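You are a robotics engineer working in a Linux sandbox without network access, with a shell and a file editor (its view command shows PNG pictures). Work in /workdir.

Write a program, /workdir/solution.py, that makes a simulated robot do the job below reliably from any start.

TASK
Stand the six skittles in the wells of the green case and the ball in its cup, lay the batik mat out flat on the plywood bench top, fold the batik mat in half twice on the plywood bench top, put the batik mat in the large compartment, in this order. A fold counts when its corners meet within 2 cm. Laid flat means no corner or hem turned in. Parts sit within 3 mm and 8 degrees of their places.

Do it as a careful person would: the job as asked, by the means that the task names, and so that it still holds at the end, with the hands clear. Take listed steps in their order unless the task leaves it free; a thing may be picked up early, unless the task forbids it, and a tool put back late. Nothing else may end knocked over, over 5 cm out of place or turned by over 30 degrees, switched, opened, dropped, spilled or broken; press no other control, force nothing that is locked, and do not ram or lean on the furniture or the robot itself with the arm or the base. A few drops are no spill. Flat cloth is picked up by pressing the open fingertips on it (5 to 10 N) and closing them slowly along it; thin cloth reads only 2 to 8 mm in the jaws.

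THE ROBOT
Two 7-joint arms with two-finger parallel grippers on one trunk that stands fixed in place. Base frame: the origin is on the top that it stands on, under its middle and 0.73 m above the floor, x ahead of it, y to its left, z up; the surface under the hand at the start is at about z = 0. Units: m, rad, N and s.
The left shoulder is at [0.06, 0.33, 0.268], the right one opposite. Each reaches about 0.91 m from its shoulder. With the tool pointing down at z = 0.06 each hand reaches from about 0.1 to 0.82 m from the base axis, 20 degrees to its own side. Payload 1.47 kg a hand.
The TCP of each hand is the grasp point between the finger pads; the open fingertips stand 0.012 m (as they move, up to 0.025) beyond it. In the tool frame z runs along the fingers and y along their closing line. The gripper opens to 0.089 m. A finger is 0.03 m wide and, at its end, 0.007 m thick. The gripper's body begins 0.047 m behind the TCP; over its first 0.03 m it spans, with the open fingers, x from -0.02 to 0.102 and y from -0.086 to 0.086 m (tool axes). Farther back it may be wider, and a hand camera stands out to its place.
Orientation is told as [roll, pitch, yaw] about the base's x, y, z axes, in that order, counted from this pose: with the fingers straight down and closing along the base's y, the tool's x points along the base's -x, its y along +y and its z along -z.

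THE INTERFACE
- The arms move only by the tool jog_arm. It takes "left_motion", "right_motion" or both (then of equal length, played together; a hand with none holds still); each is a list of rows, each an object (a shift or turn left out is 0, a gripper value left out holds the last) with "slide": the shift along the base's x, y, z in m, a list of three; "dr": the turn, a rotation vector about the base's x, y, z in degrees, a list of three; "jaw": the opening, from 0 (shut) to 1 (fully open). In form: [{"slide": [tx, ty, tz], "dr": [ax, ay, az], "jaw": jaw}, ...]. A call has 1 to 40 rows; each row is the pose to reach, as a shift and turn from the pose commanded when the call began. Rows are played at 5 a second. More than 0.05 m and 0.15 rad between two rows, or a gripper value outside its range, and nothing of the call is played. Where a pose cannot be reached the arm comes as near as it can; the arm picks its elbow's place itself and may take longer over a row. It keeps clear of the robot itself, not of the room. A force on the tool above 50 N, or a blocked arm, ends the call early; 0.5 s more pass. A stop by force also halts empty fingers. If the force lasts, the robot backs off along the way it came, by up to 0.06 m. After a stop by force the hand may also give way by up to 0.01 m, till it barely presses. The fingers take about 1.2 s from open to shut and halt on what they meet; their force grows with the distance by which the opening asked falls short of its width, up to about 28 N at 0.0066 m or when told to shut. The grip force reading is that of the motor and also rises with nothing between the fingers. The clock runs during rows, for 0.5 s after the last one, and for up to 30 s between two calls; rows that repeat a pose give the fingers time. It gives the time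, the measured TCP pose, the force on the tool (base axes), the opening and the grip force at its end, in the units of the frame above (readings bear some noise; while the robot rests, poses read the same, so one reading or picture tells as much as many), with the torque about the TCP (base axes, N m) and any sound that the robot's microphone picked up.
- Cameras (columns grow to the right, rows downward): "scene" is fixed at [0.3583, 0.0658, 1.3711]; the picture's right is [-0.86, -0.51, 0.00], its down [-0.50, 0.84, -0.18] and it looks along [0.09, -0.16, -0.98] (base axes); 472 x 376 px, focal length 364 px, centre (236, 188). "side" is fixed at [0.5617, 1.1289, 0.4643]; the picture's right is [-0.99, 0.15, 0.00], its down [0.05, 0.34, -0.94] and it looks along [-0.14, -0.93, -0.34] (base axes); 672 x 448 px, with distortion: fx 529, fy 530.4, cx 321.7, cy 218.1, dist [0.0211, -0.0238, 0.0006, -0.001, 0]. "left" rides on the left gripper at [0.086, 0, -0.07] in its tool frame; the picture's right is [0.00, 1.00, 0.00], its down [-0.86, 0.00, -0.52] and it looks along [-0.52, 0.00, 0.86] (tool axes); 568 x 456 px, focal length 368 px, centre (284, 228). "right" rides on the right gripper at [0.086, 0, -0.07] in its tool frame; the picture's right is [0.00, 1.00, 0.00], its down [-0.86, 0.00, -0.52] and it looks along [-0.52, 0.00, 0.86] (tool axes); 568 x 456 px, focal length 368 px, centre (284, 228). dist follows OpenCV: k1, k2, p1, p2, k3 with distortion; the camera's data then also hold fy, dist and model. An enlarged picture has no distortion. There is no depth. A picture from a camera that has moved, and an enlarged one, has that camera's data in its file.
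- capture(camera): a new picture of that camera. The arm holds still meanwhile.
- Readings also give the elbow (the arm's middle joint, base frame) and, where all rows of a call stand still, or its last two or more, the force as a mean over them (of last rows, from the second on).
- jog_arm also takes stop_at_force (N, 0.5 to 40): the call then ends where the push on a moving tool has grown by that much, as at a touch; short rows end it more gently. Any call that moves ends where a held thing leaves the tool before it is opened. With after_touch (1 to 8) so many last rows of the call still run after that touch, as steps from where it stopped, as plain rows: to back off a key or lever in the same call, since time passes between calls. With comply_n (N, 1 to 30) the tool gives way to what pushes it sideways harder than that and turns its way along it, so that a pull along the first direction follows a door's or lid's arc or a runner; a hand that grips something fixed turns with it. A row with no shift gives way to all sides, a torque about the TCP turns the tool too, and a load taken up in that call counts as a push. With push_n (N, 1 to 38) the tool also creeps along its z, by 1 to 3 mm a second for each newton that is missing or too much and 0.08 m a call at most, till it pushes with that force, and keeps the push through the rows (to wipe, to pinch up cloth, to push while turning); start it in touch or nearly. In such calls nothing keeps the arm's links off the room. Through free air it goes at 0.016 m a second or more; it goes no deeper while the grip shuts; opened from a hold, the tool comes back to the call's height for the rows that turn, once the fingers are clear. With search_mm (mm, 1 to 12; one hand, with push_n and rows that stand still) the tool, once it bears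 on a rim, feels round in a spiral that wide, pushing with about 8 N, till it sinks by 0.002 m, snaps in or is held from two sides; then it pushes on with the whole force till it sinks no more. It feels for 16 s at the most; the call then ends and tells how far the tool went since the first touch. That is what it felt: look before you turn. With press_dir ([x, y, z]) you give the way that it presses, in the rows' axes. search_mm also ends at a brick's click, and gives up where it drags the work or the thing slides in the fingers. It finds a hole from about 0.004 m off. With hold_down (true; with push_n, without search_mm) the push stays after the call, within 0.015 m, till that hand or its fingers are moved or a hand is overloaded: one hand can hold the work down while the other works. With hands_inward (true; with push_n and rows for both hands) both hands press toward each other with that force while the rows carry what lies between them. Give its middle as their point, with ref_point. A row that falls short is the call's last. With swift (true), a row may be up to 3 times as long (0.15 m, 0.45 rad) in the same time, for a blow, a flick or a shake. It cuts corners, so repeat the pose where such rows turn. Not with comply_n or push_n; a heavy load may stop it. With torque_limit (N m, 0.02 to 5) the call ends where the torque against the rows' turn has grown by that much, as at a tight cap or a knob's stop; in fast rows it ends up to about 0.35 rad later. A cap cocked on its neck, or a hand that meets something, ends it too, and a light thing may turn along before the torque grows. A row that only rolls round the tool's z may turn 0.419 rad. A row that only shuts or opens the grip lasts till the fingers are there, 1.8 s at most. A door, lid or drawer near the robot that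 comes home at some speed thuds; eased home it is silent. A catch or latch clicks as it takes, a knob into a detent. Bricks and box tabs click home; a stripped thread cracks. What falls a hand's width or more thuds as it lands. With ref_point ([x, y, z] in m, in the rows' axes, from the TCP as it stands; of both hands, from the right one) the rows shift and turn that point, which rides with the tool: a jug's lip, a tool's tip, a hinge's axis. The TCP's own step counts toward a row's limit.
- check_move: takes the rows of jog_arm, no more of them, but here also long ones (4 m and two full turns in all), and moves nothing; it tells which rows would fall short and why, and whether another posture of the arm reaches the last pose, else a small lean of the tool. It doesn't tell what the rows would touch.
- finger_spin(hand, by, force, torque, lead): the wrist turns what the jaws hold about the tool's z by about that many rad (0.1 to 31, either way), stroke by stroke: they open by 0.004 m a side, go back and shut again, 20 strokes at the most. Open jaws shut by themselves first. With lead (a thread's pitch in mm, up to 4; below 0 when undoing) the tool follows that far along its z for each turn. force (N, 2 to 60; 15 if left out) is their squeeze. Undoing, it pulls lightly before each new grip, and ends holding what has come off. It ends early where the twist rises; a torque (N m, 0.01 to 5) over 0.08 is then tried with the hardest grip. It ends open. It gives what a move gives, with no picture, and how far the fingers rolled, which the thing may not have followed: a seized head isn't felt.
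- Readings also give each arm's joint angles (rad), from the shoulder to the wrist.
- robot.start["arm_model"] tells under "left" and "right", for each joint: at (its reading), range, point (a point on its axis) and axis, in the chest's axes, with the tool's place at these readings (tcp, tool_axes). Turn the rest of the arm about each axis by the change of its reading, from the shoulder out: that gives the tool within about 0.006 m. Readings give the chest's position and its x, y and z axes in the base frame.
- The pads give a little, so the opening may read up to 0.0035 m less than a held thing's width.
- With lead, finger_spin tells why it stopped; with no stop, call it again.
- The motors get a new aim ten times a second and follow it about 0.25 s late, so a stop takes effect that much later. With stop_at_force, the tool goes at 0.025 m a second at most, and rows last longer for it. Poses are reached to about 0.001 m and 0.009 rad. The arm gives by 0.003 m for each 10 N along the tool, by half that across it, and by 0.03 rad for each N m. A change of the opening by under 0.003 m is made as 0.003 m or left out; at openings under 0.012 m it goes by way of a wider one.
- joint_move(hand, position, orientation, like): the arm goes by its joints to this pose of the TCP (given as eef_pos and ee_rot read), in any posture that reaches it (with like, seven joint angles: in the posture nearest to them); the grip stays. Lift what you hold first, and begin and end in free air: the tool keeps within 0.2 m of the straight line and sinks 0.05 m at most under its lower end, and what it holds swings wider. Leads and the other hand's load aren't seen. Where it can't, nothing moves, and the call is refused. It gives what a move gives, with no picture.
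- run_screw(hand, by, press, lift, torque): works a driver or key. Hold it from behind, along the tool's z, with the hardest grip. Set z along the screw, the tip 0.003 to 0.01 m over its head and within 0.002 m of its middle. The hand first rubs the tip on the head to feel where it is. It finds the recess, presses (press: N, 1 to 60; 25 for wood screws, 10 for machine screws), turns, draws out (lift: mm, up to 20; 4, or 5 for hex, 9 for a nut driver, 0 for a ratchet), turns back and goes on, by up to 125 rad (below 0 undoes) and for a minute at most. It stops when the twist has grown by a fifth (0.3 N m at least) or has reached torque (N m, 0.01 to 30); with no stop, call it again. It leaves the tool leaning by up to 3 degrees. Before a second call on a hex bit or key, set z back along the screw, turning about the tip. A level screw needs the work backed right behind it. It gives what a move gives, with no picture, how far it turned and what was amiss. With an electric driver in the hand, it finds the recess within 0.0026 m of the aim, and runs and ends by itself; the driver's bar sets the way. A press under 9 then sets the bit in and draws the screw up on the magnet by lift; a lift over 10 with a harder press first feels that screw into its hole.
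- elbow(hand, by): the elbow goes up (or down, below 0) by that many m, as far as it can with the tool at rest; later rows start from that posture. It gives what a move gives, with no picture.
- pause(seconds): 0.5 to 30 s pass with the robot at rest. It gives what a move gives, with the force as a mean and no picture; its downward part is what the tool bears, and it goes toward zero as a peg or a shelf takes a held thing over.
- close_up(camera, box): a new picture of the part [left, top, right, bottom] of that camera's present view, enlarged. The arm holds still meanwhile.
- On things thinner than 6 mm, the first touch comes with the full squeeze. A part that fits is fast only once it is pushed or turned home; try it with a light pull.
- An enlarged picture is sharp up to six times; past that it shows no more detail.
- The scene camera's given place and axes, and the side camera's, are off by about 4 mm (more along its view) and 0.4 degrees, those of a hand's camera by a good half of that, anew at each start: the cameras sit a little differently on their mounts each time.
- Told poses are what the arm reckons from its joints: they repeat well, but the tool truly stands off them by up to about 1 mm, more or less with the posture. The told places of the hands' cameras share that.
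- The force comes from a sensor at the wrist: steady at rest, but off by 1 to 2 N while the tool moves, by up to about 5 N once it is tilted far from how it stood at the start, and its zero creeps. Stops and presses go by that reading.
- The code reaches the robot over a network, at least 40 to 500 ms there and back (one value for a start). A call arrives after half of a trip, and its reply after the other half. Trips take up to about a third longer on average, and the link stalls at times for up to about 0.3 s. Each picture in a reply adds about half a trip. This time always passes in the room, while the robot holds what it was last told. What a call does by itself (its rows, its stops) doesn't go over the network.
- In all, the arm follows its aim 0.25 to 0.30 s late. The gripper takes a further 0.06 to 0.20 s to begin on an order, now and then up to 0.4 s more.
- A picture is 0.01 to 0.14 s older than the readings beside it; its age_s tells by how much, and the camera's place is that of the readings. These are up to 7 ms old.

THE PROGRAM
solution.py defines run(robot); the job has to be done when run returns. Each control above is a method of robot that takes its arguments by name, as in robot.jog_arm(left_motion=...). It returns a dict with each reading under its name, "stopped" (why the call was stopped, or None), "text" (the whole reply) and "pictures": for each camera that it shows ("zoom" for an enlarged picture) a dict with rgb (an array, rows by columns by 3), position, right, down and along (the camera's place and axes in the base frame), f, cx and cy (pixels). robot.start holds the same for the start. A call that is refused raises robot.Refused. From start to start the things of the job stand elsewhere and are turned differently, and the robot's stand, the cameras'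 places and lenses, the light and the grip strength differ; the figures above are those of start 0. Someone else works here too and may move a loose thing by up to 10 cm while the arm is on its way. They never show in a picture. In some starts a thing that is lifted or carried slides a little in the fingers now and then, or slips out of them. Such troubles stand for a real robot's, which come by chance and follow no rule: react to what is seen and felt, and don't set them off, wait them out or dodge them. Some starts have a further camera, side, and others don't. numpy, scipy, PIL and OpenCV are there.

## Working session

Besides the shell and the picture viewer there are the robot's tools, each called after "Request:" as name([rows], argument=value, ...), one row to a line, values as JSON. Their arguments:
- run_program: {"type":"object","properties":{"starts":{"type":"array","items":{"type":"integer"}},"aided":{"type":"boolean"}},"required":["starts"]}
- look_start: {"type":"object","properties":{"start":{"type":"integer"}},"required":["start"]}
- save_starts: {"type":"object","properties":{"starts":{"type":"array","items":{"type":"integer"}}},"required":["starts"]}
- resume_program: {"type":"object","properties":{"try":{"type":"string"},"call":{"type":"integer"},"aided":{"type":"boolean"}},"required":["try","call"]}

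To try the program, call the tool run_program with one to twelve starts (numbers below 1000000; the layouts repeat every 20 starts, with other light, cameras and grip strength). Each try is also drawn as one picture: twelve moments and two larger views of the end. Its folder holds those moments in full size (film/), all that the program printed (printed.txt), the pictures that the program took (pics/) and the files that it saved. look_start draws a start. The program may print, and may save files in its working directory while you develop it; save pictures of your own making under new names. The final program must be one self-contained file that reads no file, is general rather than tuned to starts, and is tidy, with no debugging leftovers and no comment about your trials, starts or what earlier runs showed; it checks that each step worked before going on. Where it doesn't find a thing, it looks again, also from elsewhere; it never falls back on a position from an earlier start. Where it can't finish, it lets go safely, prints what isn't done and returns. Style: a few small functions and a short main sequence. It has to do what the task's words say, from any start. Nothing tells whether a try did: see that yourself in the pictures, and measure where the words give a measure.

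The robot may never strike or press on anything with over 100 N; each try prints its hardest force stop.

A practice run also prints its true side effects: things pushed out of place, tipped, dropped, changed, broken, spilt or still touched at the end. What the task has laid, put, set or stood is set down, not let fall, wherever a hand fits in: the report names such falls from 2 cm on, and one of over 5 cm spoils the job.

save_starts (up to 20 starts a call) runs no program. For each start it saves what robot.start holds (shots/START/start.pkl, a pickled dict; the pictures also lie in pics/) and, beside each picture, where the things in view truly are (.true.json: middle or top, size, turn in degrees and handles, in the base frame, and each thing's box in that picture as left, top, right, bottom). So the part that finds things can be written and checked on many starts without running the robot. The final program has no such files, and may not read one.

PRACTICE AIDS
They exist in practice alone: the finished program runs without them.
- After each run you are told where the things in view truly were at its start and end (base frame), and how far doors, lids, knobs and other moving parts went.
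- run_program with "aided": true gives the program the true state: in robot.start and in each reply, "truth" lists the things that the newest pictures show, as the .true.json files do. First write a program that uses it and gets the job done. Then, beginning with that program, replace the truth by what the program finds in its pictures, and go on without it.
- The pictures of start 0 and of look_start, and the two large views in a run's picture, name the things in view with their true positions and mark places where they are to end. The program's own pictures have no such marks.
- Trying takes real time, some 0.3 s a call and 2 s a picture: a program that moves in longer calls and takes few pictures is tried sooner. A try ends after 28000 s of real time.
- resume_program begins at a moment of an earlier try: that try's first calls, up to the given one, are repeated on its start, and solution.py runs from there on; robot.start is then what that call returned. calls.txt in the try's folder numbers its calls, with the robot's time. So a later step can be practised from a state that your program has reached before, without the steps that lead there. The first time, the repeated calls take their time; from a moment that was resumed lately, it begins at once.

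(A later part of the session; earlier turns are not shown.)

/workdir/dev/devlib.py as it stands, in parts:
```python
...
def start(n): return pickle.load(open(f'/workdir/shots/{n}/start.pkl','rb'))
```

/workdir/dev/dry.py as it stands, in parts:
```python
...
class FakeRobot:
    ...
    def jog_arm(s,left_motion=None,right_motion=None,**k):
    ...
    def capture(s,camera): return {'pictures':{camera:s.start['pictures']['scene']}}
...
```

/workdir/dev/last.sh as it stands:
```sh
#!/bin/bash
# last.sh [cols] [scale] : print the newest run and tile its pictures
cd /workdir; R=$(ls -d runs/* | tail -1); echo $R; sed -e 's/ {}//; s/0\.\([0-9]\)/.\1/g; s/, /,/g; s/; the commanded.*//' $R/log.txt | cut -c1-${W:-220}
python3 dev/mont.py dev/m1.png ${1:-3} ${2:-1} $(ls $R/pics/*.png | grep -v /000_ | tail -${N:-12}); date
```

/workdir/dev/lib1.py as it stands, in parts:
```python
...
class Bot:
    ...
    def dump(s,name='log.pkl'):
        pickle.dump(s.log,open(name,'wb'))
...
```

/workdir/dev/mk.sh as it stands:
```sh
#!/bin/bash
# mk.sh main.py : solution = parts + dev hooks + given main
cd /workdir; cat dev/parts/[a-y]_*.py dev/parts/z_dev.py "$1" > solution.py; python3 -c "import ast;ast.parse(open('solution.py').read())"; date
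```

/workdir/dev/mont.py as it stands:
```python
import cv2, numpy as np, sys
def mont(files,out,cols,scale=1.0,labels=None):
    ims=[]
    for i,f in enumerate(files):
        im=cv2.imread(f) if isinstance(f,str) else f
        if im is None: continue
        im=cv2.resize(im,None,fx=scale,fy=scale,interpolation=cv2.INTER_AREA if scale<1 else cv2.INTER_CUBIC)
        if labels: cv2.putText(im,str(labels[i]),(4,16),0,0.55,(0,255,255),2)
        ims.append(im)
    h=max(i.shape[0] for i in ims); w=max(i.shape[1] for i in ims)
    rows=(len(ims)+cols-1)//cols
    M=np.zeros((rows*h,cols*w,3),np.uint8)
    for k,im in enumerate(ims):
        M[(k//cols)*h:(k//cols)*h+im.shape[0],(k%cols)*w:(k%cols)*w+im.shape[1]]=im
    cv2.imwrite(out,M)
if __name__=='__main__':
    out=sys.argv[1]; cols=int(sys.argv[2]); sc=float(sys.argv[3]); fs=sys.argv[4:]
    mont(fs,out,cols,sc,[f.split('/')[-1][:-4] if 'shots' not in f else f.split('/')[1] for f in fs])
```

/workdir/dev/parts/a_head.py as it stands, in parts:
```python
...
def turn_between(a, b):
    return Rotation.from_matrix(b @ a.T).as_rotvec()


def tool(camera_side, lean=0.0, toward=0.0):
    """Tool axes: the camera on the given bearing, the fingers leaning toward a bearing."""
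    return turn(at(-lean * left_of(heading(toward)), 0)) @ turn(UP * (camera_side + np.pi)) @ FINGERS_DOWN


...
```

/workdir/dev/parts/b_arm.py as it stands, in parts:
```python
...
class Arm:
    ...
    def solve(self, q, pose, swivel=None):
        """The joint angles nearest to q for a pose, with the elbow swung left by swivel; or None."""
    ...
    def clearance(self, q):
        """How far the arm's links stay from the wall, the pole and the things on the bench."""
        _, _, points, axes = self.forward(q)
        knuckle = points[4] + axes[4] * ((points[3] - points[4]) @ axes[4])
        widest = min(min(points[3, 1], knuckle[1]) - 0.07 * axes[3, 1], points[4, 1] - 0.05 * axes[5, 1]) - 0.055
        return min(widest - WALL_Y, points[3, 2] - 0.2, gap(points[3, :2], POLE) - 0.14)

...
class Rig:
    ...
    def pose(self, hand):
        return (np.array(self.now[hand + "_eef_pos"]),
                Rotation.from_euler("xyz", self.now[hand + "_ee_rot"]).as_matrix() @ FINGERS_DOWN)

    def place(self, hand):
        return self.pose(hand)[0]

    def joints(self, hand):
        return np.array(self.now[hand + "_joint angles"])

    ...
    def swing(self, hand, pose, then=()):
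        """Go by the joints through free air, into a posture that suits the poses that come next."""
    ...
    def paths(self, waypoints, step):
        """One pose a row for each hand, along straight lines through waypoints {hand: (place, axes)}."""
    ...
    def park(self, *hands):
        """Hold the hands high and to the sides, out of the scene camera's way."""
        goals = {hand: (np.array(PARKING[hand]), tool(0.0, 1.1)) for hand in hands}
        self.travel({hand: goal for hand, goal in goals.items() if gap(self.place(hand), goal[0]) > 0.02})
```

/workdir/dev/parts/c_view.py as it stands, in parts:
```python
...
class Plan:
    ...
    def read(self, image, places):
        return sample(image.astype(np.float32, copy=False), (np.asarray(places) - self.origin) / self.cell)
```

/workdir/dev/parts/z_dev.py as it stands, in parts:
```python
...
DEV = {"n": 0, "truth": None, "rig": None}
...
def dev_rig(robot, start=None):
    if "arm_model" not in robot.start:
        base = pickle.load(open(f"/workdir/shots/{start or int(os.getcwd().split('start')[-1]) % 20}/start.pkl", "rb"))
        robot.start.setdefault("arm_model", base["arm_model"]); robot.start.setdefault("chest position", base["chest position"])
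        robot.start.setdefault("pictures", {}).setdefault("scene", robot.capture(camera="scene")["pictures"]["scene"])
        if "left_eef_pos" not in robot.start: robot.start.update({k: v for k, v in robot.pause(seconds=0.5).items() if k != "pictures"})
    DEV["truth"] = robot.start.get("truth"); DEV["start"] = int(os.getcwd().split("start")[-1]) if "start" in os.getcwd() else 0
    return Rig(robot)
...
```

```bash
cd /workdir && cat dev/parts/g_cloth.py dev/main_flat.py dev/devlib.py
```

```text
# ---------------------------------------------------------------- handling the mat

SIDE = {"left": 1, "right": -1}
OTHER = {"left": "right", "right": "left"}
TOUCH_Z = 0.026                       # height of the TCP when the shut fingertips are on the bench
PINCH_WIDTH = 0.062
INSET = 0.022                         # a corner is pinched this far from its tip


class MatWork:
    """Laying out, folding and putting away the mat."""

    def __init__(self, rig):
        self.rig = rig
        self.held = {}                # hand: bearing of its camera, counted from the way into the cloth
        self.choose_sites()

    def choose_sites(self):
        bench = self.bench = Bench(self.rig, self.rig.picture("scene"))
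        a, b = SHORT / 2 + 0.015, LONG / 2
        cover = [(i * a, j * b) for i in (-1, 0, 1) for j in (-1, -0.5, 0, 0.5, 1)]
        self.site = bench.site(cover, {hand: [(i * a, s * (b - 0.015)) for i in (-1, 1)] for hand, s in SIDE.items()},
                               range(0, 65, 5))
        self.lanes = {}
        for hand, s in SIDE.items():
            cover = [(i * w, s * (0.24 - t)) for t, w in ((0, 0.03), (0.15, 0.07), (0.3, 0.1), (0.48, 0.06)) for i in (-1, 1)]
            self.lanes[hand] = bench.site(cover, {hand: [(0, s * 0.24), (0, -s * 0.2)], OTHER[hand]: [(0, -s * 0.17)]},
                                          range(-20, 31, 5))

    def look(self, around=None, radius=0.27):
        """The mat in an enlarged scene picture."""
        for _ in range(4):
            if around is None:
                around = spot_mat(self.rig.picture("scene"))
            if around is not None:
                view = MatView(self.rig.close_up(around, radius), around)
                show(view)
                if view.outline is not None and view.whole:
                    return view
                around, radius = None if view.outline is None else view.middle, max(radius, 0.27)
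        raise Trouble("the mat is not to be seen")

    def reaches(self, hand, spot):
        place = spot.tip + INSET * spot.inward
        return 0.24 < self.rig.arms[hand].radius(place) < 0.7 and place[1] > WALL_Y + 0.1 and self.bench.room_at(place) > 0.04

    def grip(self, hand, spot, z, inset=INSET):
        return at(spot.tip + inset * spot.inward, z), tool(bearing(spot.inward) + self.held[hand])

    def pinch(self, grips, width=PINCH_WIDTH):
        """Press the open fingers on the bench at {hand: (place, axes)} and close them; tells which hands missed."""
        rig = self.rig
        rig.go({hand: (at(place, 0.05), axes) for hand, (place, axes) in grips.items()},
               {hand: (at(place, TOUCH_Z), axes) for hand, (place, axes) in grips.items()}, step=0.03, width=width)
        rig.jaws(grips, [width] * 3, push_n=7)
        rig.jaws(grips, [*np.linspace(width, 0, 9)[1:], 0, 0], push_n=7)
        return [hand for hand in grips if rig.opening(hand) < 0.001]

    def take(self, spots):
        """Pinch up the mat at {hand: spot}; gives the spots as the hands' own cameras saw them."""
        rig, seen = self.rig, {}
        for hand, spot in spots.items():
            usual = np.pi * (hand == "right")
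            self.held[hand] = usual + np.pi * (abs(rig.arms[hand].twist(spot.tip, bearing(spot.inward) + usual)) > 2.65)
        rig.travel({hand: self.grip(hand, spot, 0.12) for hand, spot in spots.items()},
                   {hand: [self.grip(hand, spot, z) for z in (0.02, 0.1, SAFE_Z)] for hand, spot in spots.items()}, PINCH_WIDTH)
        for inset in (INSET, INSET + 0.008, INSET + 0.016):
            for hand, spot in spots.items():
                seen[hand] = MatView(rig.picture(hand), spot.tip, 0.12).match(spot)
                if seen[hand] is None:
                    raise Trouble("the mat is no longer where it was")
                log("take", hand, spot.tip, "->", seen[hand].tip, round(np.degrees(bearing(seen[hand].inward))), round(seen[hand].score, 2), seen[hand].alone)
            spots = {hand: seen[hand] for hand in self.pinch({hand: self.grip(hand, seen[hand], 0, inset) for hand in spots})}
            if not spots:
                return seen
            rig.jaws(spots, [PINCH_WIDTH])
            rig.rise(spots, 0.12)
        raise Trouble("the mat could not be pinched")

    def carry(self, *waypoints, **options):
        self.rig.go(*waypoints, **options)
        if any(self.rig.opening(hand) < 0.001 for hand in self.held):
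            raise Trouble("the mat slipped out of the fingers")

    def let_go(self, *hands):
        rig = self.rig
        if any(rig.place(hand)[2] > 0.045 for hand in hands):
            rig.move({hand: (at(rig.place(hand), 0.035), None) for hand in hands})
        rig.jaws(hands, [0.05])
        for hand in hands:
            self.held.pop(hand, None)
        rig.rise(hands, SAFE_Z)

    def trail(self, hand):
        """Let the mat hang from one hand and draw it out along the bench."""
        arm, lane, s = self.rig.arms[hand], self.lanes[hand], SIDE[hand]
        def pose(place, z, lean=0.0):
            return {hand: (at(place, z), tool(arm.outward(place), lean, arm.outward(place)))}
        self.rig.rise([hand], 0.16)
        self.carry(pose((self.rig.place(hand)[:2] + lane.origin) / 2, 0.45, 0.4), pose(lane(0, -s * 0.2), 0.51, 0.8),
                   pose(lane(0, s * 0.05), 0.27), {hand: (at(lane(0, s * 0.24), 0.12), tool(bearing(-s * lane.left) + self.held[hand]))})
        return self.look(lane(0, 0))

    def way(self, hand):
        """Which way to draw the held edge so that a hand's corner keeps its face up: 1 ahead, -1 back."""
        inward = heading(bearing(self.rig.pose(hand)[1][:, 0]) - self.held[hand])
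        return np.sign(inward @ left_of(self.rig.place("left") - self.rig.place("right")))

    def both(self, ahead, span, z, way):
        """Both hands over the site, holding the corners of an edge that is drawn the given way."""
        site = self.site
        return {hand: (at(site(ahead, s * span / 2), z), tool(bearing(-s * site.left - way * site.ahead) + self.held[hand]))
                for hand, s in SIDE.items()}

    def span(self):
        return gap(self.rig.place("left"), self.rig.place("right"))

    def stretch(self, way):
        """Lift the mat between both hands and draw them apart till it is taut; gives their distance."""
        span = min(self.span(), 0.42) - 0.02
        self.rig.go({hand: (at(self.rig.place(hand), 0.13), None) for hand in HANDS})
        self.carry(self.both(0, span, 0.27, way))
        self.rig.move(self.both(0, 0.48, 0.27, way), stop_at_force=4)
        log("span", self.span()); true_mat()
        return self.span()

    def lay(self, span, way):
        """Draw the mat that hangs by its long edge down onto the site."""
        self.carry(self.both(-way * 0.13, span, 0.31, way), self.both(-way * 0.16, span, 0.31, way))
        self.carry(self.both(-way * 0.09, span, 0.26, way), self.both(way * 0.145, span, 0.035, way), step=0.03)

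    def first_spot(self, view):
        """The hand and the spot to begin with: a corner if one lies free, else a hem far from the middle."""
        order = np.argsort(-np.linalg.norm(view.outline - view.middle, axis=1))
        for spot in [c for c in view.corners if c.clean] + [view.spot(tip) for tip in view.outline[order[::20]]]:
            for hand in sorted(HANDS, key=lambda hand: self.rig.arms[hand].radius(spot.tip)):
                if self.reaches(hand, spot):
                    return hand, spot
        raise Trouble("no hem of the mat can be reached")

    def tail(self, view, holder):
        """The spot of a trailed mat that is to be taken next, and how far it lies from the holding hand."""
        hand = self.rig.place(holder)[:2]
        reach = np.linalg.norm(view.outline - hand, axis=1)
        corners = [c for c in view.corners if c.score > 0.8 and gap(c.tip, hand) > reach.max() - (0.1 if c.clean else 0.03)]
        spot = max(corners, key=lambda c: gap(c.tip, hand) + 0.1 * c.clean, default=None) or view.spot(view.outline[reach.argmax()])
        return spot, gap(spot.tip, hand)

    def take_peak(self, span):
        """With a diagonal held, lay the mat down so that its other corners stick out, and change to one."""
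        self.carry(self.both(0.13, span, 0.28, 0))
        self.carry(self.both(0.07, span, 0.23, 0), self.both(-0.13, span, 0.06, 0), step=0.03)
        view = self.look(self.site(-0.04, 0))
        choices = [(gap(c.tip, self.rig.place(OTHER[hand])[:2]), hand, c) for c in view.corners for hand in HANDS
                   if c.clean and self.reaches(hand, c)]
        length, hand, corner = max(choices, key=lambda choice: choice[0], default=(0, None, None))
        if length > SHORT + 0.02:
            self.let_go(hand)
            self.take({hand: corner})
            return hand

    def find_edge(self, view):
        """Go from corner to corner till the hands hold the ends of a long edge; gives their distance."""
        holder, spot = self.first_spot(view)
        self.take({holder: spot})
        for _ in range(6):
            tail, length = self.tail(self.trail(holder), holder)
            log("tail", tail.tip, tail.score, tail.alone, length)
            holder = OTHER[holder]
            self.take({holder: tail})
            if length > 0.37:
                way = self.way(holder)
                span = self.stretch(way)
                if span > LONG + 0.01:
                    holder = self.take_peak(span - 0.02) or holder
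                    way = self.way(holder)
                    span = self.stretch(way)
                if abs(span - LONG + 0.025) < 0.025:
                    return span, way
            self.let_go(OTHER[holder])
            self.rig.park(OTHER[holder])
        raise Trouble("no edge of the mat could be found")

    def spread(self, view):
        """Take the mat by a long edge and lay it on the site."""
        for a, b in sorted(view.long_edges(), key=lambda edge: -self.site.local(edge[0].tip + edge[1].tip)[0]):
            way = np.sign((b.tip - a.tip) @ self.site.left)
            spots = {"left": b, "right": a} if way > 0 else {"left": a, "right": b}
            if abs((b.tip - a.tip) @ self.site.left) > 0.25 and all(self.reaches(*item) for item in spots.items()):
                self.take(spots)
                span = self.stretch(way)
                break
        else:
            span, way = self.find_edge(view)
        self.lay(span - 0.012, way)
        true_mat("laid")
        self.let_go(*HANDS)
        self.rig.park(*HANDS)
def is_flat(view):
    cs = [c for c in view.corners if c.clean]
    if len(cs) != 4: return False
    quad = cv2.contourArea(cv2.convexHull(np.float32([c.tip for c in cs]) * 1000)) / 1e6
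    log("quad", quad, view.area, sorted(round(gap(a.tip, b.tip), 4) for a in cs for b in cs)[4::2])
    return view.area > 0.95 * LONG * SHORT
def work(robot):
    rig = dev_rig(robot)
    rig.park("right", "left")
    mat = MatWork(rig)
    view = mat.look(radius=0.2)
    for k in range(4):
        mat.spread(view)
        view = mat.look(mat.site.origin)
        if is_flat(view):
            return f"flat after {k + 1} spreads at call {DEV['n']}"
    return "not flat"
def fold1(mat, view, yaw):
    rig, site = mat.rig, mat.site
    cs = [c for c in view.corners if c.clean]
    pick = lambda a, b: max(cs, key=lambda c: site.local(c.tip) @ (a, b))
    src = {h: pick(1, s) for h, s in SIDE.items()}; dst = {h: pick(-1, s) for h, s in SIDE.items()}
    seen = mat.take(src); true_mat("pinched")
    way = []
    for t in np.linspace(0, 1, 9)[1:]:
        w = {}
        for h in HANDS:
            a = seen[h].tip + INSET * seen[h].inward; b = dst[h].tip + seen[h].tip - src[h].tip + INSET * dst[h].inward
            u = (1 - np.cos(np.pi * t)) / 2 * 0.5 + 0.5 * t
            w[h] = (at(a + (b - a) * u, 0.028 + 0.008 * t + 0.1 * np.sin(np.pi * t)), tool(bearing(seen[h].inward) + mat.held[h] + t * yaw * wrap(bearing(dst[h].inward) - bearing(seen[h].inward))))
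        way.append(w)
    mat.carry(*way, step=0.025); true_mat("folded held"); zoom(rig, "side", at(site(-0.1, 0), 0), 0.2)
    mat.let_go(*HANDS); rig.park(*HANDS)
    return mat.look(site(-0.07, 0), 0.23)
def work(robot):
    rig = dev_rig(robot)
    rig.park("right", "left")
    mat = MatWork(rig)
    view = mat.look(radius=0.2)
    for k in range(3):
        mat.spread(view)
        view = mat.look(mat.site.origin)
        if is_flat(view):
            note = f"flat after {k + 1} spreads at call {DEV['n']}"; print(note)
            fold1(mat, view, DEV["start"] % 3 / 2)
            c = true_mat()
            return note + " fold " + str(sorted(round(gap(a, b), 3) for a in c for b in c)[4:8:2])
    return "not flat"
import json, glob, os, pickle, sys
for _f in sorted(glob.glob('/workdir/dev/parts/[a-y]_*.py')): exec(compile(open(_f).read(),_f,'exec'))
np.set_printoptions(precision=4,suppress=True,linewidth=170)
from mont import mont
def cam(f):
    if f.endswith('.png'): f=f[:-4]
    c=json.load(open(f+'.json')); c['rgb']=np.ascontiguousarray(cv2.imread(f+'.png')[:,:,::-1])
    for k in ('position','right','down','along'): c[k]=np.array(c[k])
    return c
def drawmat(pic,v,corners=None):
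    im=cv2.remap(pic['rgb'],v.pixels,None,cv2.INTER_LINEAR)[:,:,::-1].copy()
    px=lambda p:tuple(int(round(t)) for t in (p-v.origin)/v.cell)
    if v.outline is not None:
        cv2.polylines(im,[np.array([px(p) for p in v.outline])],True,(0,255,0),1)
    im=im[::-1].copy(); H=im.shape[0]; fl=lambda p:(px(p)[0],H-1-px(p)[1])
    for c in (v.corners if corners is None else corners):
        cv2.circle(im,fl(c.tip),4,(0,0,255),1); cv2.line(im,fl(c.tip),fl(c.tip-0.02*c.inward),(0,0,255),1)
        cv2.putText(im,'%.2f %d'%(c.score,c.alone),fl(c.tip-0.03*c.inward),0,0.45,(0,0,255),1)
    return im
def log(*a): print("  ",*a)
class FakeRig:
    def __init__(s,start): s.arms={h:Arm(start,h) for h in HANDS}; s.scene=start['pictures']['scene']
def start(n): return pickle.load(open(f'/workdir/shots/{n}/start.pkl','rb'))
```

```bash
cd /workdir && python3 - <<'E'
import re
p='dev/parts/z_dev.py'; s=open(p).read()
old=s[s.index('    if "arm_model" not in robot.start:'):s.index('    DEV["truth"] = robot.start.get("truth")')]
new='''    if "arm_model" not in robot.start or "chest position" not in robot.start:
        base = pickle.load(open(f"/workdir/shots/{start or int(os.getcwd().split('start')[-1]) % 20}/start.pkl", "rb"))
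        robot.start.setdefault("arm_model", base["arm_model"]); robot.start.setdefault("chest position", base["chest position"])
    if "scene" not in robot.start.setdefault("pictures", {}): robot.start["pictures"]["scene"] = robot.capture(camera="scene")["pictures"]["scene"]
    if "left_eef_pos" not in robot.start: robot.start.update({k: v for k, v in robot.pause(seconds=0.5).items() if k != "pictures"})
'''
open(p,'w').write(s.replace(old,new))
E
dev/mk.sh dev/main_x1.py
```

```text
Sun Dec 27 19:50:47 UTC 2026
```

Request:
resume_program(try="009_start11", call=93, aided=true)

```text
start 11: the program ran to its end; ended at 261 s after 38 calls; force stops 0; side effects: none; picture: runs/011_start11/film.png
truly, at the start (base frame, m): green game case middle [0.716, 0.14, 0.012], turned 112.0 degrees; red ball middle [0.631, 0.219, 0.02], turned 112.0 degrees; wooden skittle middle [0.745, 0.055, 0.041], turned 112.0 degrees; wooden skittle middle [0.715, 0.116, 0.041], turned 112.0 degrees; wooden skittle middle [0.694, 0.181, 0.041], turned 112.0 degrees; wooden skittle middle [0.659, 0.026, 0.041], turned 112.0 degrees; wooden skittle middle [0.639, 0.091, 0.041], turned 112.0 degrees; wooden skittle middle [0.609, 0.152, 0.041], turned 112.0 degrees; batik mat middle [0.422, 0.143, 0.022], its own corners [[0.476, 0.079, 0.001], [0.336, 0.08, 0.002], [0.38, 0.086, 0.047], [0.533, 0.174, 0.022]], 20% lying open; plywood bench top top [0.546, -0.058, 0.0], turned -180.0 degrees; large compartment top [0.671, 0.122, 0.004], turned 112.0 degrees
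truly, at the end (base frame, m): green game case middle [0.716, 0.14, 0.012], turned 112.0 degrees; red ball middle [0.631, 0.219, 0.02], turned 112.0 degrees; wooden skittle middle [0.745, 0.055, 0.041], turned 112.0 degrees; wooden skittle middle [0.715, 0.116, 0.041], turned 112.0 degrees; wooden skittle middle [0.694, 0.181, 0.041], turned 112.0 degrees; wooden skittle middle [0.659, 0.026, 0.041], turned 112.0 degrees; wooden skittle middle [0.639, 0.091, 0.041], turned 112.0 degrees; wooden skittle middle [0.609, 0.152, 0.041], turned 112.0 degrees; batik mat middle [0.43, -0.052, 0.006], its own corners [[0.647, -0.173, 0.012], [0.47, 0.175, 0.001], [0.268, 0.084, 0.002], [0.38, -0.275, 0.011]], 80% lying open; plywood bench top top [0.546, -0.058, 0.0], turned -180.0 degrees; large compartment top [0.671, 0.122, 0.004], turned 112.0 degrees
None
```

```bash
cd /workdir && N=14 dev/last.sh 4 0.8
```

```text
runs/011_start11
#1 t207.5 joint R [ .356 -.162  .2  ] r[  0   0 108] F[.2,.3,.1] o49.7 c.10
#2 t209.1 jog_a R [ .357 -.162  .201] r[  0   0 108] F[.0,.1,.2] o39.7 c.10
#3 pic {'camera': 'right'}
    area .0564 whole False []
   MAT  [[.646,-.154,.023],[.486,.172,.001],[.294,.102,.002],[.394,-.276,.002]] open .74 top .038
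   [ .397 -.274] [-.458  .889]
#4 t212.0 jog_a R [ .397 -.258  .027] r[  0   0 117] F[-.3,.0,3.9] o3.0 c.01
#5 t213.5 jog_a R [ .398 -.257  .026] r[ -1   0 117] F[.2,.2,5.8] o3.0 c.01
#6 t217.1 jog_a R [ .398 -.258  .026] r[  0   0 117] F[.9,.1,3.3] o1.6 c.01
#7 pic {'camera': 'right','box': [134,180,434,421]}
#8 t218.9 jog_a R [ .417 -.246  .074] r[  0   0 118] F[.0,.1,-.4] o1.6 c.04
#9 pic {'camera': 'right','box': [134,180,434,421]}
#10 pic {'camera': 'side'}
#11 pic {'camera': 'side','box': [277,101,368,162]}
#12 t221.3 jog_a R [ .396 -.258  .029] r[  0   0 117] F[.0,.3,.2] o1.6 c.01
#13 t222.9 jog_a R [ .396 -.258  .03 ] r[  0   0 117] F[.0,.4,.1] o29.7 c.01
#14 t224.2 jog_a R [ .397 -.258  .09 ] r[  0   0 118] F[.0,.5,-.2] o29.7 c.07
#15 pic {'camera': 'right'}
   MAT  [[.649,-.17,.016],[.486,.169,.001],[.286,.096,.002],[.394,-.276,.012]] open .78 top .035
#16 t226.6 jog_a R [ .347 -.166  .027] r[  0   0 117] F[-.2,-.3,4.0] o23.5 c.04
#17 t228.1 jog_a R [ .348 -.165  .026] r[  0   0 117] F[.9,-.4,6.7] o24.3 c.03
#18 t239.5 jog_a R [ .347 -.164  .027] r[  0   0 117] F[-.1,1.1,5.4] o1.9 c.04
#19 pic {'camera': 'right','box': [134,180,434,421]}
#20 t241.1 jog_a R [ .366 -.156  .073] r[  0   0 117] F[.1,.2,-.2] o1.9 c.08
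#21 pic {'camera': 'right','box': [134,180,434,421]}
#22 pic {'camera': 'side','box': [291,118,388,183]}
#23 t243.2 jog_a R [ .346 -.166  .03 ] r[  0   0 117] F[.3,.2,.2] o1.9 c.05
#24 t244.7 jog_a R [ .346 -.166  .03 ] r[  0   0 117] F[.1,.3,-.1] o24.0 c.05
#25 t245.9 jog_a R [ .346 -.166  .09 ] r[  0   0 117] F[-.1,.4,.1] o24.0 c.10
#26 pic {'camera': 'right'}
   MAT  [[.649,-.173,.012],[.477,.17,.005],[.278,.088,.002],[.381,-.273,.011]] open .78 top .034
#27 t248.4 jog_a R [ .307 -.074  .026] r[  0   0 117] F[.1,.1,-.3] o38.1 c.13
#28 t249.8 jog_a R [ .308 -.073  .025] r[  0   0 117] F[.9,-.8,6.0] o38.3 c.13
#29 t253.4 jog_a R [ .308 -.072  .026] r[ -1   0 117] F[.8,-.2,8.6] o2.4 c.13
#30 pic {'camera': 'right','box': [134,180,434,421]}
#31 t255.2 jog_a R [ .326 -.064  .072] r[  0   0 118] F[.1,.3,-.2] o2.4 c.10
#32 pic {'camera': 'right','box': [134,180,434,421]}
#33 pic {'camera': 'side','box': [302,138,405,207]}
#34 t257.2 jog_a R [ .307 -.074  .03 ] r[  0   0 117] F[.2,.1,.2] o2.4 c.12
#35 t258.8 jog_a R [ .307 -.074  .03 ] r[  0   0 117] F[.2,.2,.1] o38.3 c.12
#36 t26.3 jog_a R [ .307 -.074  .091] r[  0   0 117] F[.1,.1,.1] o38.3 c.10
#37 pic {'camera': 'right'}
   MAT  [[.647,-.173,.012],[.47,.175,.001],[.268,.084,.002],[.38,-.275,.011]] open .8 top .033
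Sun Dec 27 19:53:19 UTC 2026
```

View /workdir/dev/m1.png

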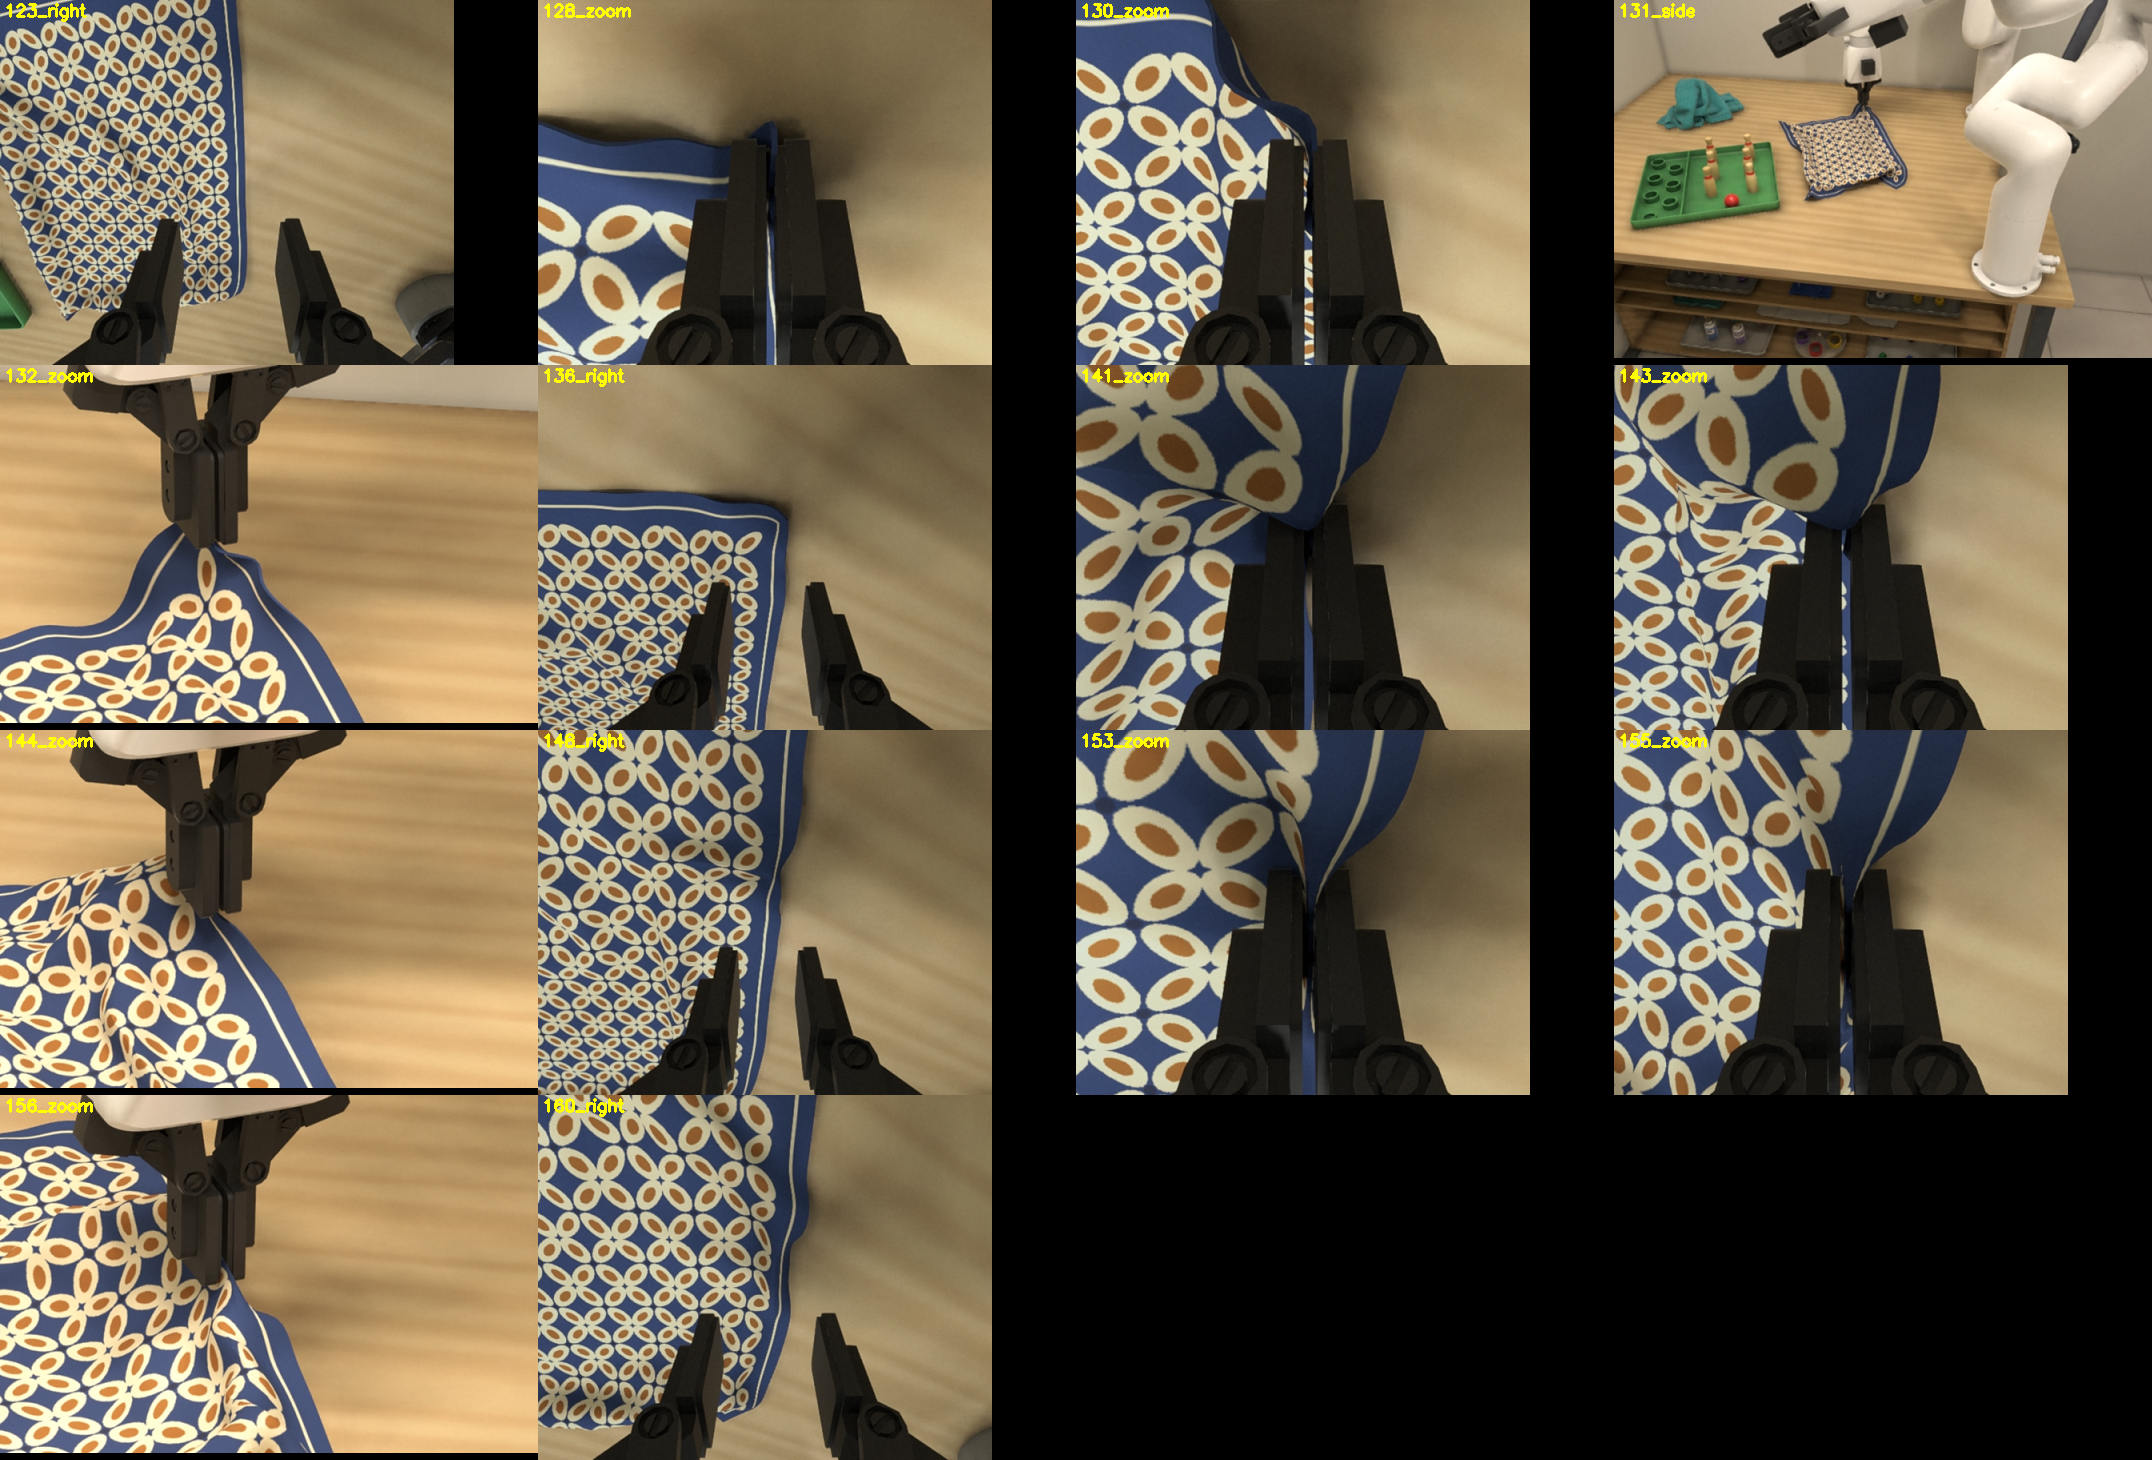

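```bash
cd /workdir && for s in 6 7 8; do echo == $s; grep -v "MAT\|area" runs/009_start$s/log.txt | grep -B4 -A0 -m1 -E "forearm|refused" | sed -e 's/0\.\([0-9]\)/.\1/g' | cut -c1-330; done; grep refused runs/009_start8/log.txt | tail -1 | cut -c1-400; echo == 1; grep -v "area" runs/009_start1/log.txt | tail -42 | sed -e 's/0\.\([0-9]\)/.\1/g; s/, /,/g' | cut -c1-170 | head -26
```

```text
== 6
#120 t256.9 jog_a R [ .594 -.16   .026] r[  0   0 128] F[.1, .3, .5] o62.4 c.20
#121 t258.2 jog_a R [ .595 -.159  .021] r[  0   0 128] F[-1.4, .2, 4.7] o63.1 c.20
#122 t265.4 jog_a R [ .595 -.159  .025] r[  0   0 128] F[-2.7, -1.4, 7.4] o4.1 c.20
#123 t267.0 jog_a R [ .594 -.158  .158] r[  0   0 128] F[.1, .0, .1] o4.1 c.18
#124 t27.4 jog_a R [ .522 -.127  .331] r[ -4  14 175] F[.2, .2, -.3] o4.1 c-.03 the right forearm leant on something, up to 43 N stopped in row 9 (right hand): the arm was blocked (forearm on something outside); the commanded pose is now the measured one
== 7
#78 t167.5 jog_a L [.324 .097 .27 ] r[  0   0 165] F[.0, -.4, -.1] o2.2 c.25 R [ .516 -.237  .271] r[ 0  0 75] F[-.1, .0, .1] o6.3 c.13
#79 t17.0 jog_a L [.305 .13  .271] r[  0   0 165] F[1.6, -2.9, .0] o2.2 c.27 R [ .536 -.268  .269] r[ 0  0 75] F[-1.8, 2.9, .2] o6.7 c.10 stopped in row 2 (left hand): the force on the tool changed by as much as was asked; the commanded pose now lies on the row's line, as far along as the tool got
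   span .4603184441231961
#80 t172.1 jog_a L [.423 .186 .28 ] r[  0   0 120] F[.4, -.6, -.2] o2.2 c.26 R [ .643 -.197  .28 ] r[  0   1 120] F[-.7, .9, .3] o6.3 c.15
#81 t175.1 jog_a L [.221 .07  .084] r[  0   0 120] F[.3, -1.2, -.4] o2.2 c.24 R [ .441 -.31   .083] r[  0   0 120] F[-.5, .5, .4] o6.3 c-.04 the right forearm leant on something, up to 20 N stopped in row 12 (right hand): the arm was blocked (forearm on something outside); the commanded pose is now the measured one
== 8
           ~~~~~~~~~~~~^^
<run_path>.Trouble: joint_move was refused: it found no way there; nothing moved
== 1
#47 t99.1 jog_a L [ .145 -.107  .059] r[  0   0 150] F[-.2,.3,.2] o3.2 c.17 R [ .544 -.339  .06 ] r[  0   0 150] F[-.1,-.3,.1] o45.5 c.07
#48 pic {'camera': 'scene','box': [150,111,345,267]}
   MAT  [[.123,-.095,.041],[.252,-.032,.001],[.471,-.138,.007],[.243,.081,.013]] open .32 top .046 {}
#49 t10.5 jog_a L [ .145 -.107  .131] r[  0   0 150] F[-.3,-.2,.6] o3.2 c.18 R [ .544 -.339  .13 ] r[  0   0 150] F[.4,-.1,.2] o45.5 c.06
#50 t102.7 jog_a L [ .237 -.01   .27 ] r[  0   0 105] F[-.4,-.2,.3] o3.2 c.24 R [ .584 -.21   .27 ] r[   0    0 -165] F[.7,-.5,.1] o45.5 c.12
#51 t105.0 jog_a L [.203 .01  .27 ] r[  0   0 105] F[-.1,.0,.0] o3.2 c.26 R [ .617 -.23   .27 ] r[   0    0 -165] F[.2,-.2,.3] o45.5 c.13
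   span .47874472320851746
   MAT  [[.196,.034,.251],[.245,-.056,.001],[.478,-.126,.007],[.229,.04,.018]] open .2 top .256 {}
#52 t106.9 jog_a L [.202 .01  .035] r[  0   0 105] F[-.2,.0,.5] o3.2 c.19
#53 t108.6 jog_a L [.202 .01  .035] r[  0   0 105] F[-.3,-.1,.2] o5.0 c.19
#54 t11.1 jog_a L [.202 .01  .19 ] r[  0   0 105] F[.0,-.2,.1] o5.0 c.25
#55 t113.0 joint L [.38 .48 .48] r[   0   63 -179] F[-.1,.0,.2] o49.7 c.04
Traceback (most recent call last):
  File "solution.py",line 761,in main
    try: note = work(robot)
                ~~~~^^^^^^^
  File "solution.py",line 806,in work
    mat.spread(view)
    ~~~~~~~~~~^^^^^^
  File "solution.py",line 714,in spread
    span,way = self.find_edge(view)
                ~~~~~~~~~~~~~~^^^^^^
  File "solution.py",line 687,in find_edge
    tail,length = self.tail(self.trail(holder),holder)
                             ~~~~~~~~~~^^^^^^^^
  File "solution.py",line 620,in trail
```

```bash
cd /workdir && ls runs/009_start6 runs/009_start6/film; tail -3 runs/009_start6/calls.txt | cut -c1-600; python3 dev/mont.py dev/m1.png 3 0.8 $(ls runs/009_start6/film/* | tail -1) $(ls runs/009_start7/film/* | tail -1) $(ls runs/009_start1/film/* | tail -1)
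```

```text
runs/009_start6:
calls.txt
film
film.png
log.txt
pics
printed.txt
solution.py

runs/009_start6/film:
00_0s.png
01_7s.png
02_34s.png
03_47s.png
04_71s.png
05_93s.png
06_113s.png
07_139s.png
08_171s.png
09_198s.png
10_232s.png
11_271s.png
122 265.4 s jog_arm
123 267.0 s jog_arm
124 270.4 s jog_arm
```

```bash
cd /workdir && cat > dev/main_x2.py <<'E'
def work(robot):
    rig = dev_rig(robot); data = []
    def leg(h, goal, step, n):
        path = rig.paths([{h: goal}], step)[h]
        for k in range(0, len(path), n):
            q0, (p, a) = rig.joints(h), rig.pose(h); part = path[k:k + n]
            r = robot.jog_arm(**{h + "_motion": [{"slide": (x - p).tolist(), "dr": np.degrees(turn_between(a, R)).tolist()} for x, R in part]}); rig.now = r
            q = q0
            for x in part: q = rig.arms[h].solve(q, x)
            data.append((h, q0, (p, a), part, rig.joints(h), r["clock"]))
            print(h[0], r["clock"], rig.place(h), "q", rig.joints(h), "err", rig.joints(h) - q, "c %.3f" % rig.arms[h].clearance(rig.joints(h)), r["stopped"] or "")
            if rig.arms[h].clearance(rig.joints(h)) < 0.03:
                rig.now = robot.elbow(hand=h, by=0.05); print("elbow", rig.now["clock"], rig.joints(h), rig.arms[h].clearance(rig.joints(h)), rig.now["text"].split("\n")[-1][:200])
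        print()
    rig.park("left"); h = "right"
    rig.swing(h, (np.array([0.643, -0.197, 0.28]), tool(np.radians(-60)))); print(rig.joints(h))
    leg(h, (np.array([0.441, -0.31, 0.083]), None), 0.03, 2)
    leg(h, (np.array([0.594, -0.158, 0.158]), tool(np.radians(-52))), 0.04, 3)
    rig.swing(h, (np.array([0.594, -0.158, 0.2]), tool(np.radians(-52)))); print(rig.joints(h))
    leg(h, (np.array([0.48, -0.1, 0.45]), tool(0.5, 0.4, 0.5)), 0.04, 2)
    leg(h, (np.array([0.35, 0.1, 0.5]), tool(0.9, 0.8, 0.9)), 0.04, 3)
    leg(h, (np.array([0.45, -0.3, 0.12]), tool(0.0)), 0.04, 3)
    leg(h, (np.array([0.45, -0.3, 0.12]), tool(1.5)), 0.04, 4)
    pickle.dump((data, robot.start["arm_model"], robot.start["chest position"]), open("data.pkl", "wb"))
E
dev/mk.sh dev/main_x2.py
```

```text
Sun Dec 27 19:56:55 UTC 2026
```

Request:
run_program(starts=[7])

```text
start 7: the program ran to its end; ended at 37 s after 26 calls; force stops 0; side effects: none; picture: runs/012_start7/film.png
truly, at the start (base frame, m): green game case middle [0.729, 0.181, 0.012], turned 165.0 degrees; red ball middle [0.615, 0.159, 0.02], turned 165.0 degrees; wooden skittle middle [0.815, 0.154, 0.041], turned 165.0 degrees; wooden skittle middle [0.748, 0.166, 0.041], turned 165.0 degrees; wooden skittle middle [0.683, 0.188, 0.041], turned 165.0 degrees; wooden skittle middle [0.788, 0.068, 0.041], turned 165.0 degrees; wooden skittle middle [0.723, 0.09, 0.041], turned 165.0 degrees; wooden skittle middle [0.656, 0.102, 0.041], turned 165.0 degrees; batik mat middle [0.335, 0.125, 0.023], its own corners [[0.357, 0.07, 0.001], [0.234, 0.123, 0.002], [0.301, 0.097, 0.042], [0.459, 0.107, 0.003]], 22% lying open; plywood bench top top [0.546, -0.058, 0.0], turned -180.0 degrees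; large compartment top [0.717, 0.134, 0.004], turned 165.0 degrees
truly, at the end (base frame, m): green game case middle [0.729, 0.181, 0.012], turned 165.0 degrees; red ball middle [0.615, 0.159, 0.02], turned 165.0 degrees; wooden skittle middle [0.815, 0.154, 0.041], turned 165.0 degrees; wooden skittle middle [0.748, 0.166, 0.041], turned 165.0 degrees; wooden skittle middle [0.683, 0.188, 0.041], turned 165.0 degrees; wooden skittle middle [0.788, 0.068, 0.041], turned 165.0 degrees; wooden skittle middle [0.723, 0.09, 0.041], turned 165.0 degrees; wooden skittle middle [0.656, 0.102, 0.041], turned 165.0 degrees; batik mat middle [0.335, 0.125, 0.023], its own corners [[0.357, 0.07, 0.001], [0.234, 0.123, 0.002], [0.301, 0.097, 0.042], [0.459, 0.107, 0.003]], 22% lying open; plywood bench top top [0.546, -0.058, 0.0], turned -180.0 degrees; large compartment top [0.717, 0.134, 0.004], turned 165.0 degrees
Refused('row 1 steps farther than a row can; nothing moved')
```

```bash
cd /workdir && sed -e 's/0\.\([0-9]\)/.\1/g; s/  */ /g' $(ls -d runs/* | tail -1)/log.txt | cut -c1-190
```

```text
#1 t5.3 joint L [.38 .48 .48] r[ 0 63 180] F[.2, -.3, -.2] o88.8 c.04
#2 t1.0 joint R [ .643 -.196 .28 ] r[ 0 0 120] F[-.2, .4, -.1] o88.8 c.14
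[ .866 .607 -.96 1.3 .49 1.471 .998]
r 11.8 [ .607 -.217 .245] q [ 1.045 .492 -1.063 1.609 .445 1.3 .962] err [ .015 .019 -.03 -.007 .024 .009 -.014] c .133 
r 13.0 [ .569 -.238 .208] q [ 1.19 .36 -1.138 1.88 .365 1.127 .967] err [-.003 -.01 .006 .007 -.008 -.008 .005] c .111 
r 14.0 [ .533 -.258 .173] q [ 1.309 .239 -1.216 2.094 .272 .977 .997] err [-.009 -.004 .011 -.003 -.006 -0. .005] c .084 
r 15.2 [ .496 -.278 .137] q [ 1.464 .108 -1.36 2.295 .145 .827 1.056] err [ .021 .014 -.023 -.002 .019 .003 -.013] c .048 
r 17.1 [ .46 -.301 .101] q [ 1.422 -.096 -1.354 2.47 -.147 .698 1.23 ] err [-.069 .046 .067 .001 .07 -.005 -.056] c -.014 
elbow 18.0 [ 1.422 -.096 -1.354 2.47 -.147 .698 1.23 ] -.014188435168526747 chest axes: [[1.0, .0, .0], [.0, 1.0, .0], [.0, .0, 1.0]]
r 18.8 [ .441 -.31 .083] q [ 1.358 -.133 -1.321 2.548 -.218 .635 1.264] err [-.009 .005 .011 -.002 .007 .001 -.004] c -.029 
elbow 19.8 [ 1.358 -.133 -1.321 2.548 -.218 .637 1.262] -.0287898013379414 chest axes: [[1.0, .0, .0], [.0, 1.0, .0], [.0, .0, 1.0]]

r 21.0 [ .517 -.233 .12 ] q [ 1.274 .302 -1.103 2.192 .361 .848 .925] err [-.024 -.011 .028 -.002 -.02 .001 .02 ] c .105 
r 22.3 [ .594 -.159 .158] q [ 1.077 .539 -.915 1.756 .475 1.08 .911] err [-.003 -.012 .011 .009 -.015 -.014 .012] c .155 

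#3 t23.5 joint R [ .595 -.159 .201] r[ 0 0 128] F[-.2, -.1, .1] o88.8 c.16
[ 1.155 .559 -1.059 1.676 .513 1.216 .888]
r 24.5 [ .576 -.149 .241] q [ 1.312 .387 -1.121 1.766 .358 1.152 .773] err [-.01 -.009 .013 .004 -.007 -.005 .003] c .131 
r 25.5 [ .556 -.138 .284] q [ 1.499 .18 -1.19 1.827 .136 1.11 .719] err [-.009 -.009 .016 0. -.013 -.001 .009] c .082 
r 27.4 [ .537 -.129 .325] q [ 1.691 -.112 -1.213 1.861 -.19 1.124 .749] err [ .023 -.009 -.018 .001 -.008 .002 .008] c .010 
elbow 28.3 [ 1.691 -.11 -1.213 1.861 -.188 1.124 .749] .010472763587445866 chest axes: [[1.0, .0, .0], [.0, 1.0, .0], [.0, .0, 1.0]]
r 29.4 [ .518 -.12 .367] q [ 1.649 -.297 -1.038 1.861 -.375 1.182 .67 ] err [-.03 .013 .019 .001 .018 -.006 -.018] c -.041 
elbow 3.5 [ 1.433 -.216 -.878 1.868 -.267 1.154 .595] -.01755077876881206 chest axes: [[1.0, .0, .0], [.0, 1.0, .0], [.0, .0, 1.0]]
r 32.0 [ .498 -.107 .406] q [ 1.443 -.319 -.789 1.855 -.349 1.197 .456] err [-.018 .014 .018 .004 .001 -.004 .001] c -.045 stopped in row 2 (right hand): the arm was blocked (forearm on some
elbow 33.2 [ 1.152 -.255 -.564 1.862 -.23 1.169 .374] -.022050483279055844 stops so far: 1
r 34.2 [ .48 -.1 .45] q [ 1.183 -.332 -.541 1.822 -.234 1.211 .173] err [-.012 .001 .009 .001 .006 -.001 -.002] c -.045 
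elbow 35.1 [ 1.183 -.332 -.543 1.822 -.234 1.211 .173] -.04550717911333252 stops so far: 1

r 36.1 [ .464 -.074 .454] q [ 1.199 -.353 -.496 1.852 -.237 1.168 .183] err [-.052 .062 -.092 -.085 .031 .141 -.057] c -.046 stopped in row 3 (right hand): the arm was blocked; the commanded
elbow 37.1 [ 1.197 -.353 -.496 1.854 -.237 1.168 .183] -.0456268614072593 stops so far: 2
Traceback (most recent call last):
 File "solution.py", line 761, in main
 try: note = work(robot)
 ~~~~^^^^^^^
 File "solution.py", line 786, in work
 leg(h, (np.array([.35, .1, .5]), tool(.9, .8, .9)), .04, 3)
 ~~~^^^^^^^^^^^^^^^^^^^^^^^^^^^^^^^^^^^^^^^^^^^^^^^^^^^^^^^^^^^^^^^
 File "solution.py", line 772, in leg
 r = robot.jog_arm(**{h + "_motion": [{"slide": (x - p).tolist(), "dr": np.degrees(turn_between(a, R)).tolist()} for x, R in part]}); rig.now = r
Refused: row 1 steps farther than a row can; nothing moved
```

```bash
cd /workdir && ls runs/009_start1/film | tr '\n' ' '; python3 dev/mont.py dev/m1.png 2 0.7 $(ls runs/009_start1/film/* | tail -2); grep -n "^#4[0-6]" runs/009_start1/log.txt | sed -e 's/0\.\([0-9]\)/.\1/g; s/, /,/g' | cut -c1-200
```

```text
00_0s.png 01_7s.png 02_7s.png 03_20s.png 04_36s.png 05_50s.png 06_56s.png 07_68s.png 08_83s.png 09_99s.png 10_105s.png 11_113s.png 60:#40 t83.4 jog_a R [ .438 -.134  .025] r[  0   0 104] F[.4,-.2,-.2] o62.5 c.11
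61:#41 t85.2 jog_a R [ .44  -.133  .02 ] r[  0   0 104] F[-.6,-1.2,9.3] o62.8 c.11
62:#42 t86.7 jog_a R [ .44  -.133  .023] r[  0   0 104] F[.3,-.2,1.3] o45.5 c.11 stopped in row 2 (right hand): the held thing left the tool; the commanded pose is now the measured one
63:#43 t88.0 jog_a L [.361 .287 .129] r[ 0  0 80] F[-.1,-.1,-.2] o3.2 c.30 R [ .44  -.133  .129] r[  0   0 104] F[.4,-.2,.1] o45.5 c.11
64:#44 t91.3 jog_a L [ .237 -.011  .271] r[  0   0 105] F[.1,-.2,.0] o3.2 c.25 R [ .584 -.211  .27 ] r[   0    0 -165] F[.3,.0,.3] o45.5 c.11
65:#45 t93.7 jog_a L [.202 .011 .27 ] r[  0   0 105] F[.1,-.2,-.2] o3.2 c.27 R [ .618 -.229  .269] r[   0    0 -165] F[.3,-.1,.3] o45.5 c.12
68:#46 t96.0 jog_a L [.276 .117 .28 ] r[  0   0 150] F[-.2,-.2,.0] o3.2 c.28 R [ .674 -.112  .281] r[  0   0 150] F[.1,.3,.5] o45.5 c.16
```

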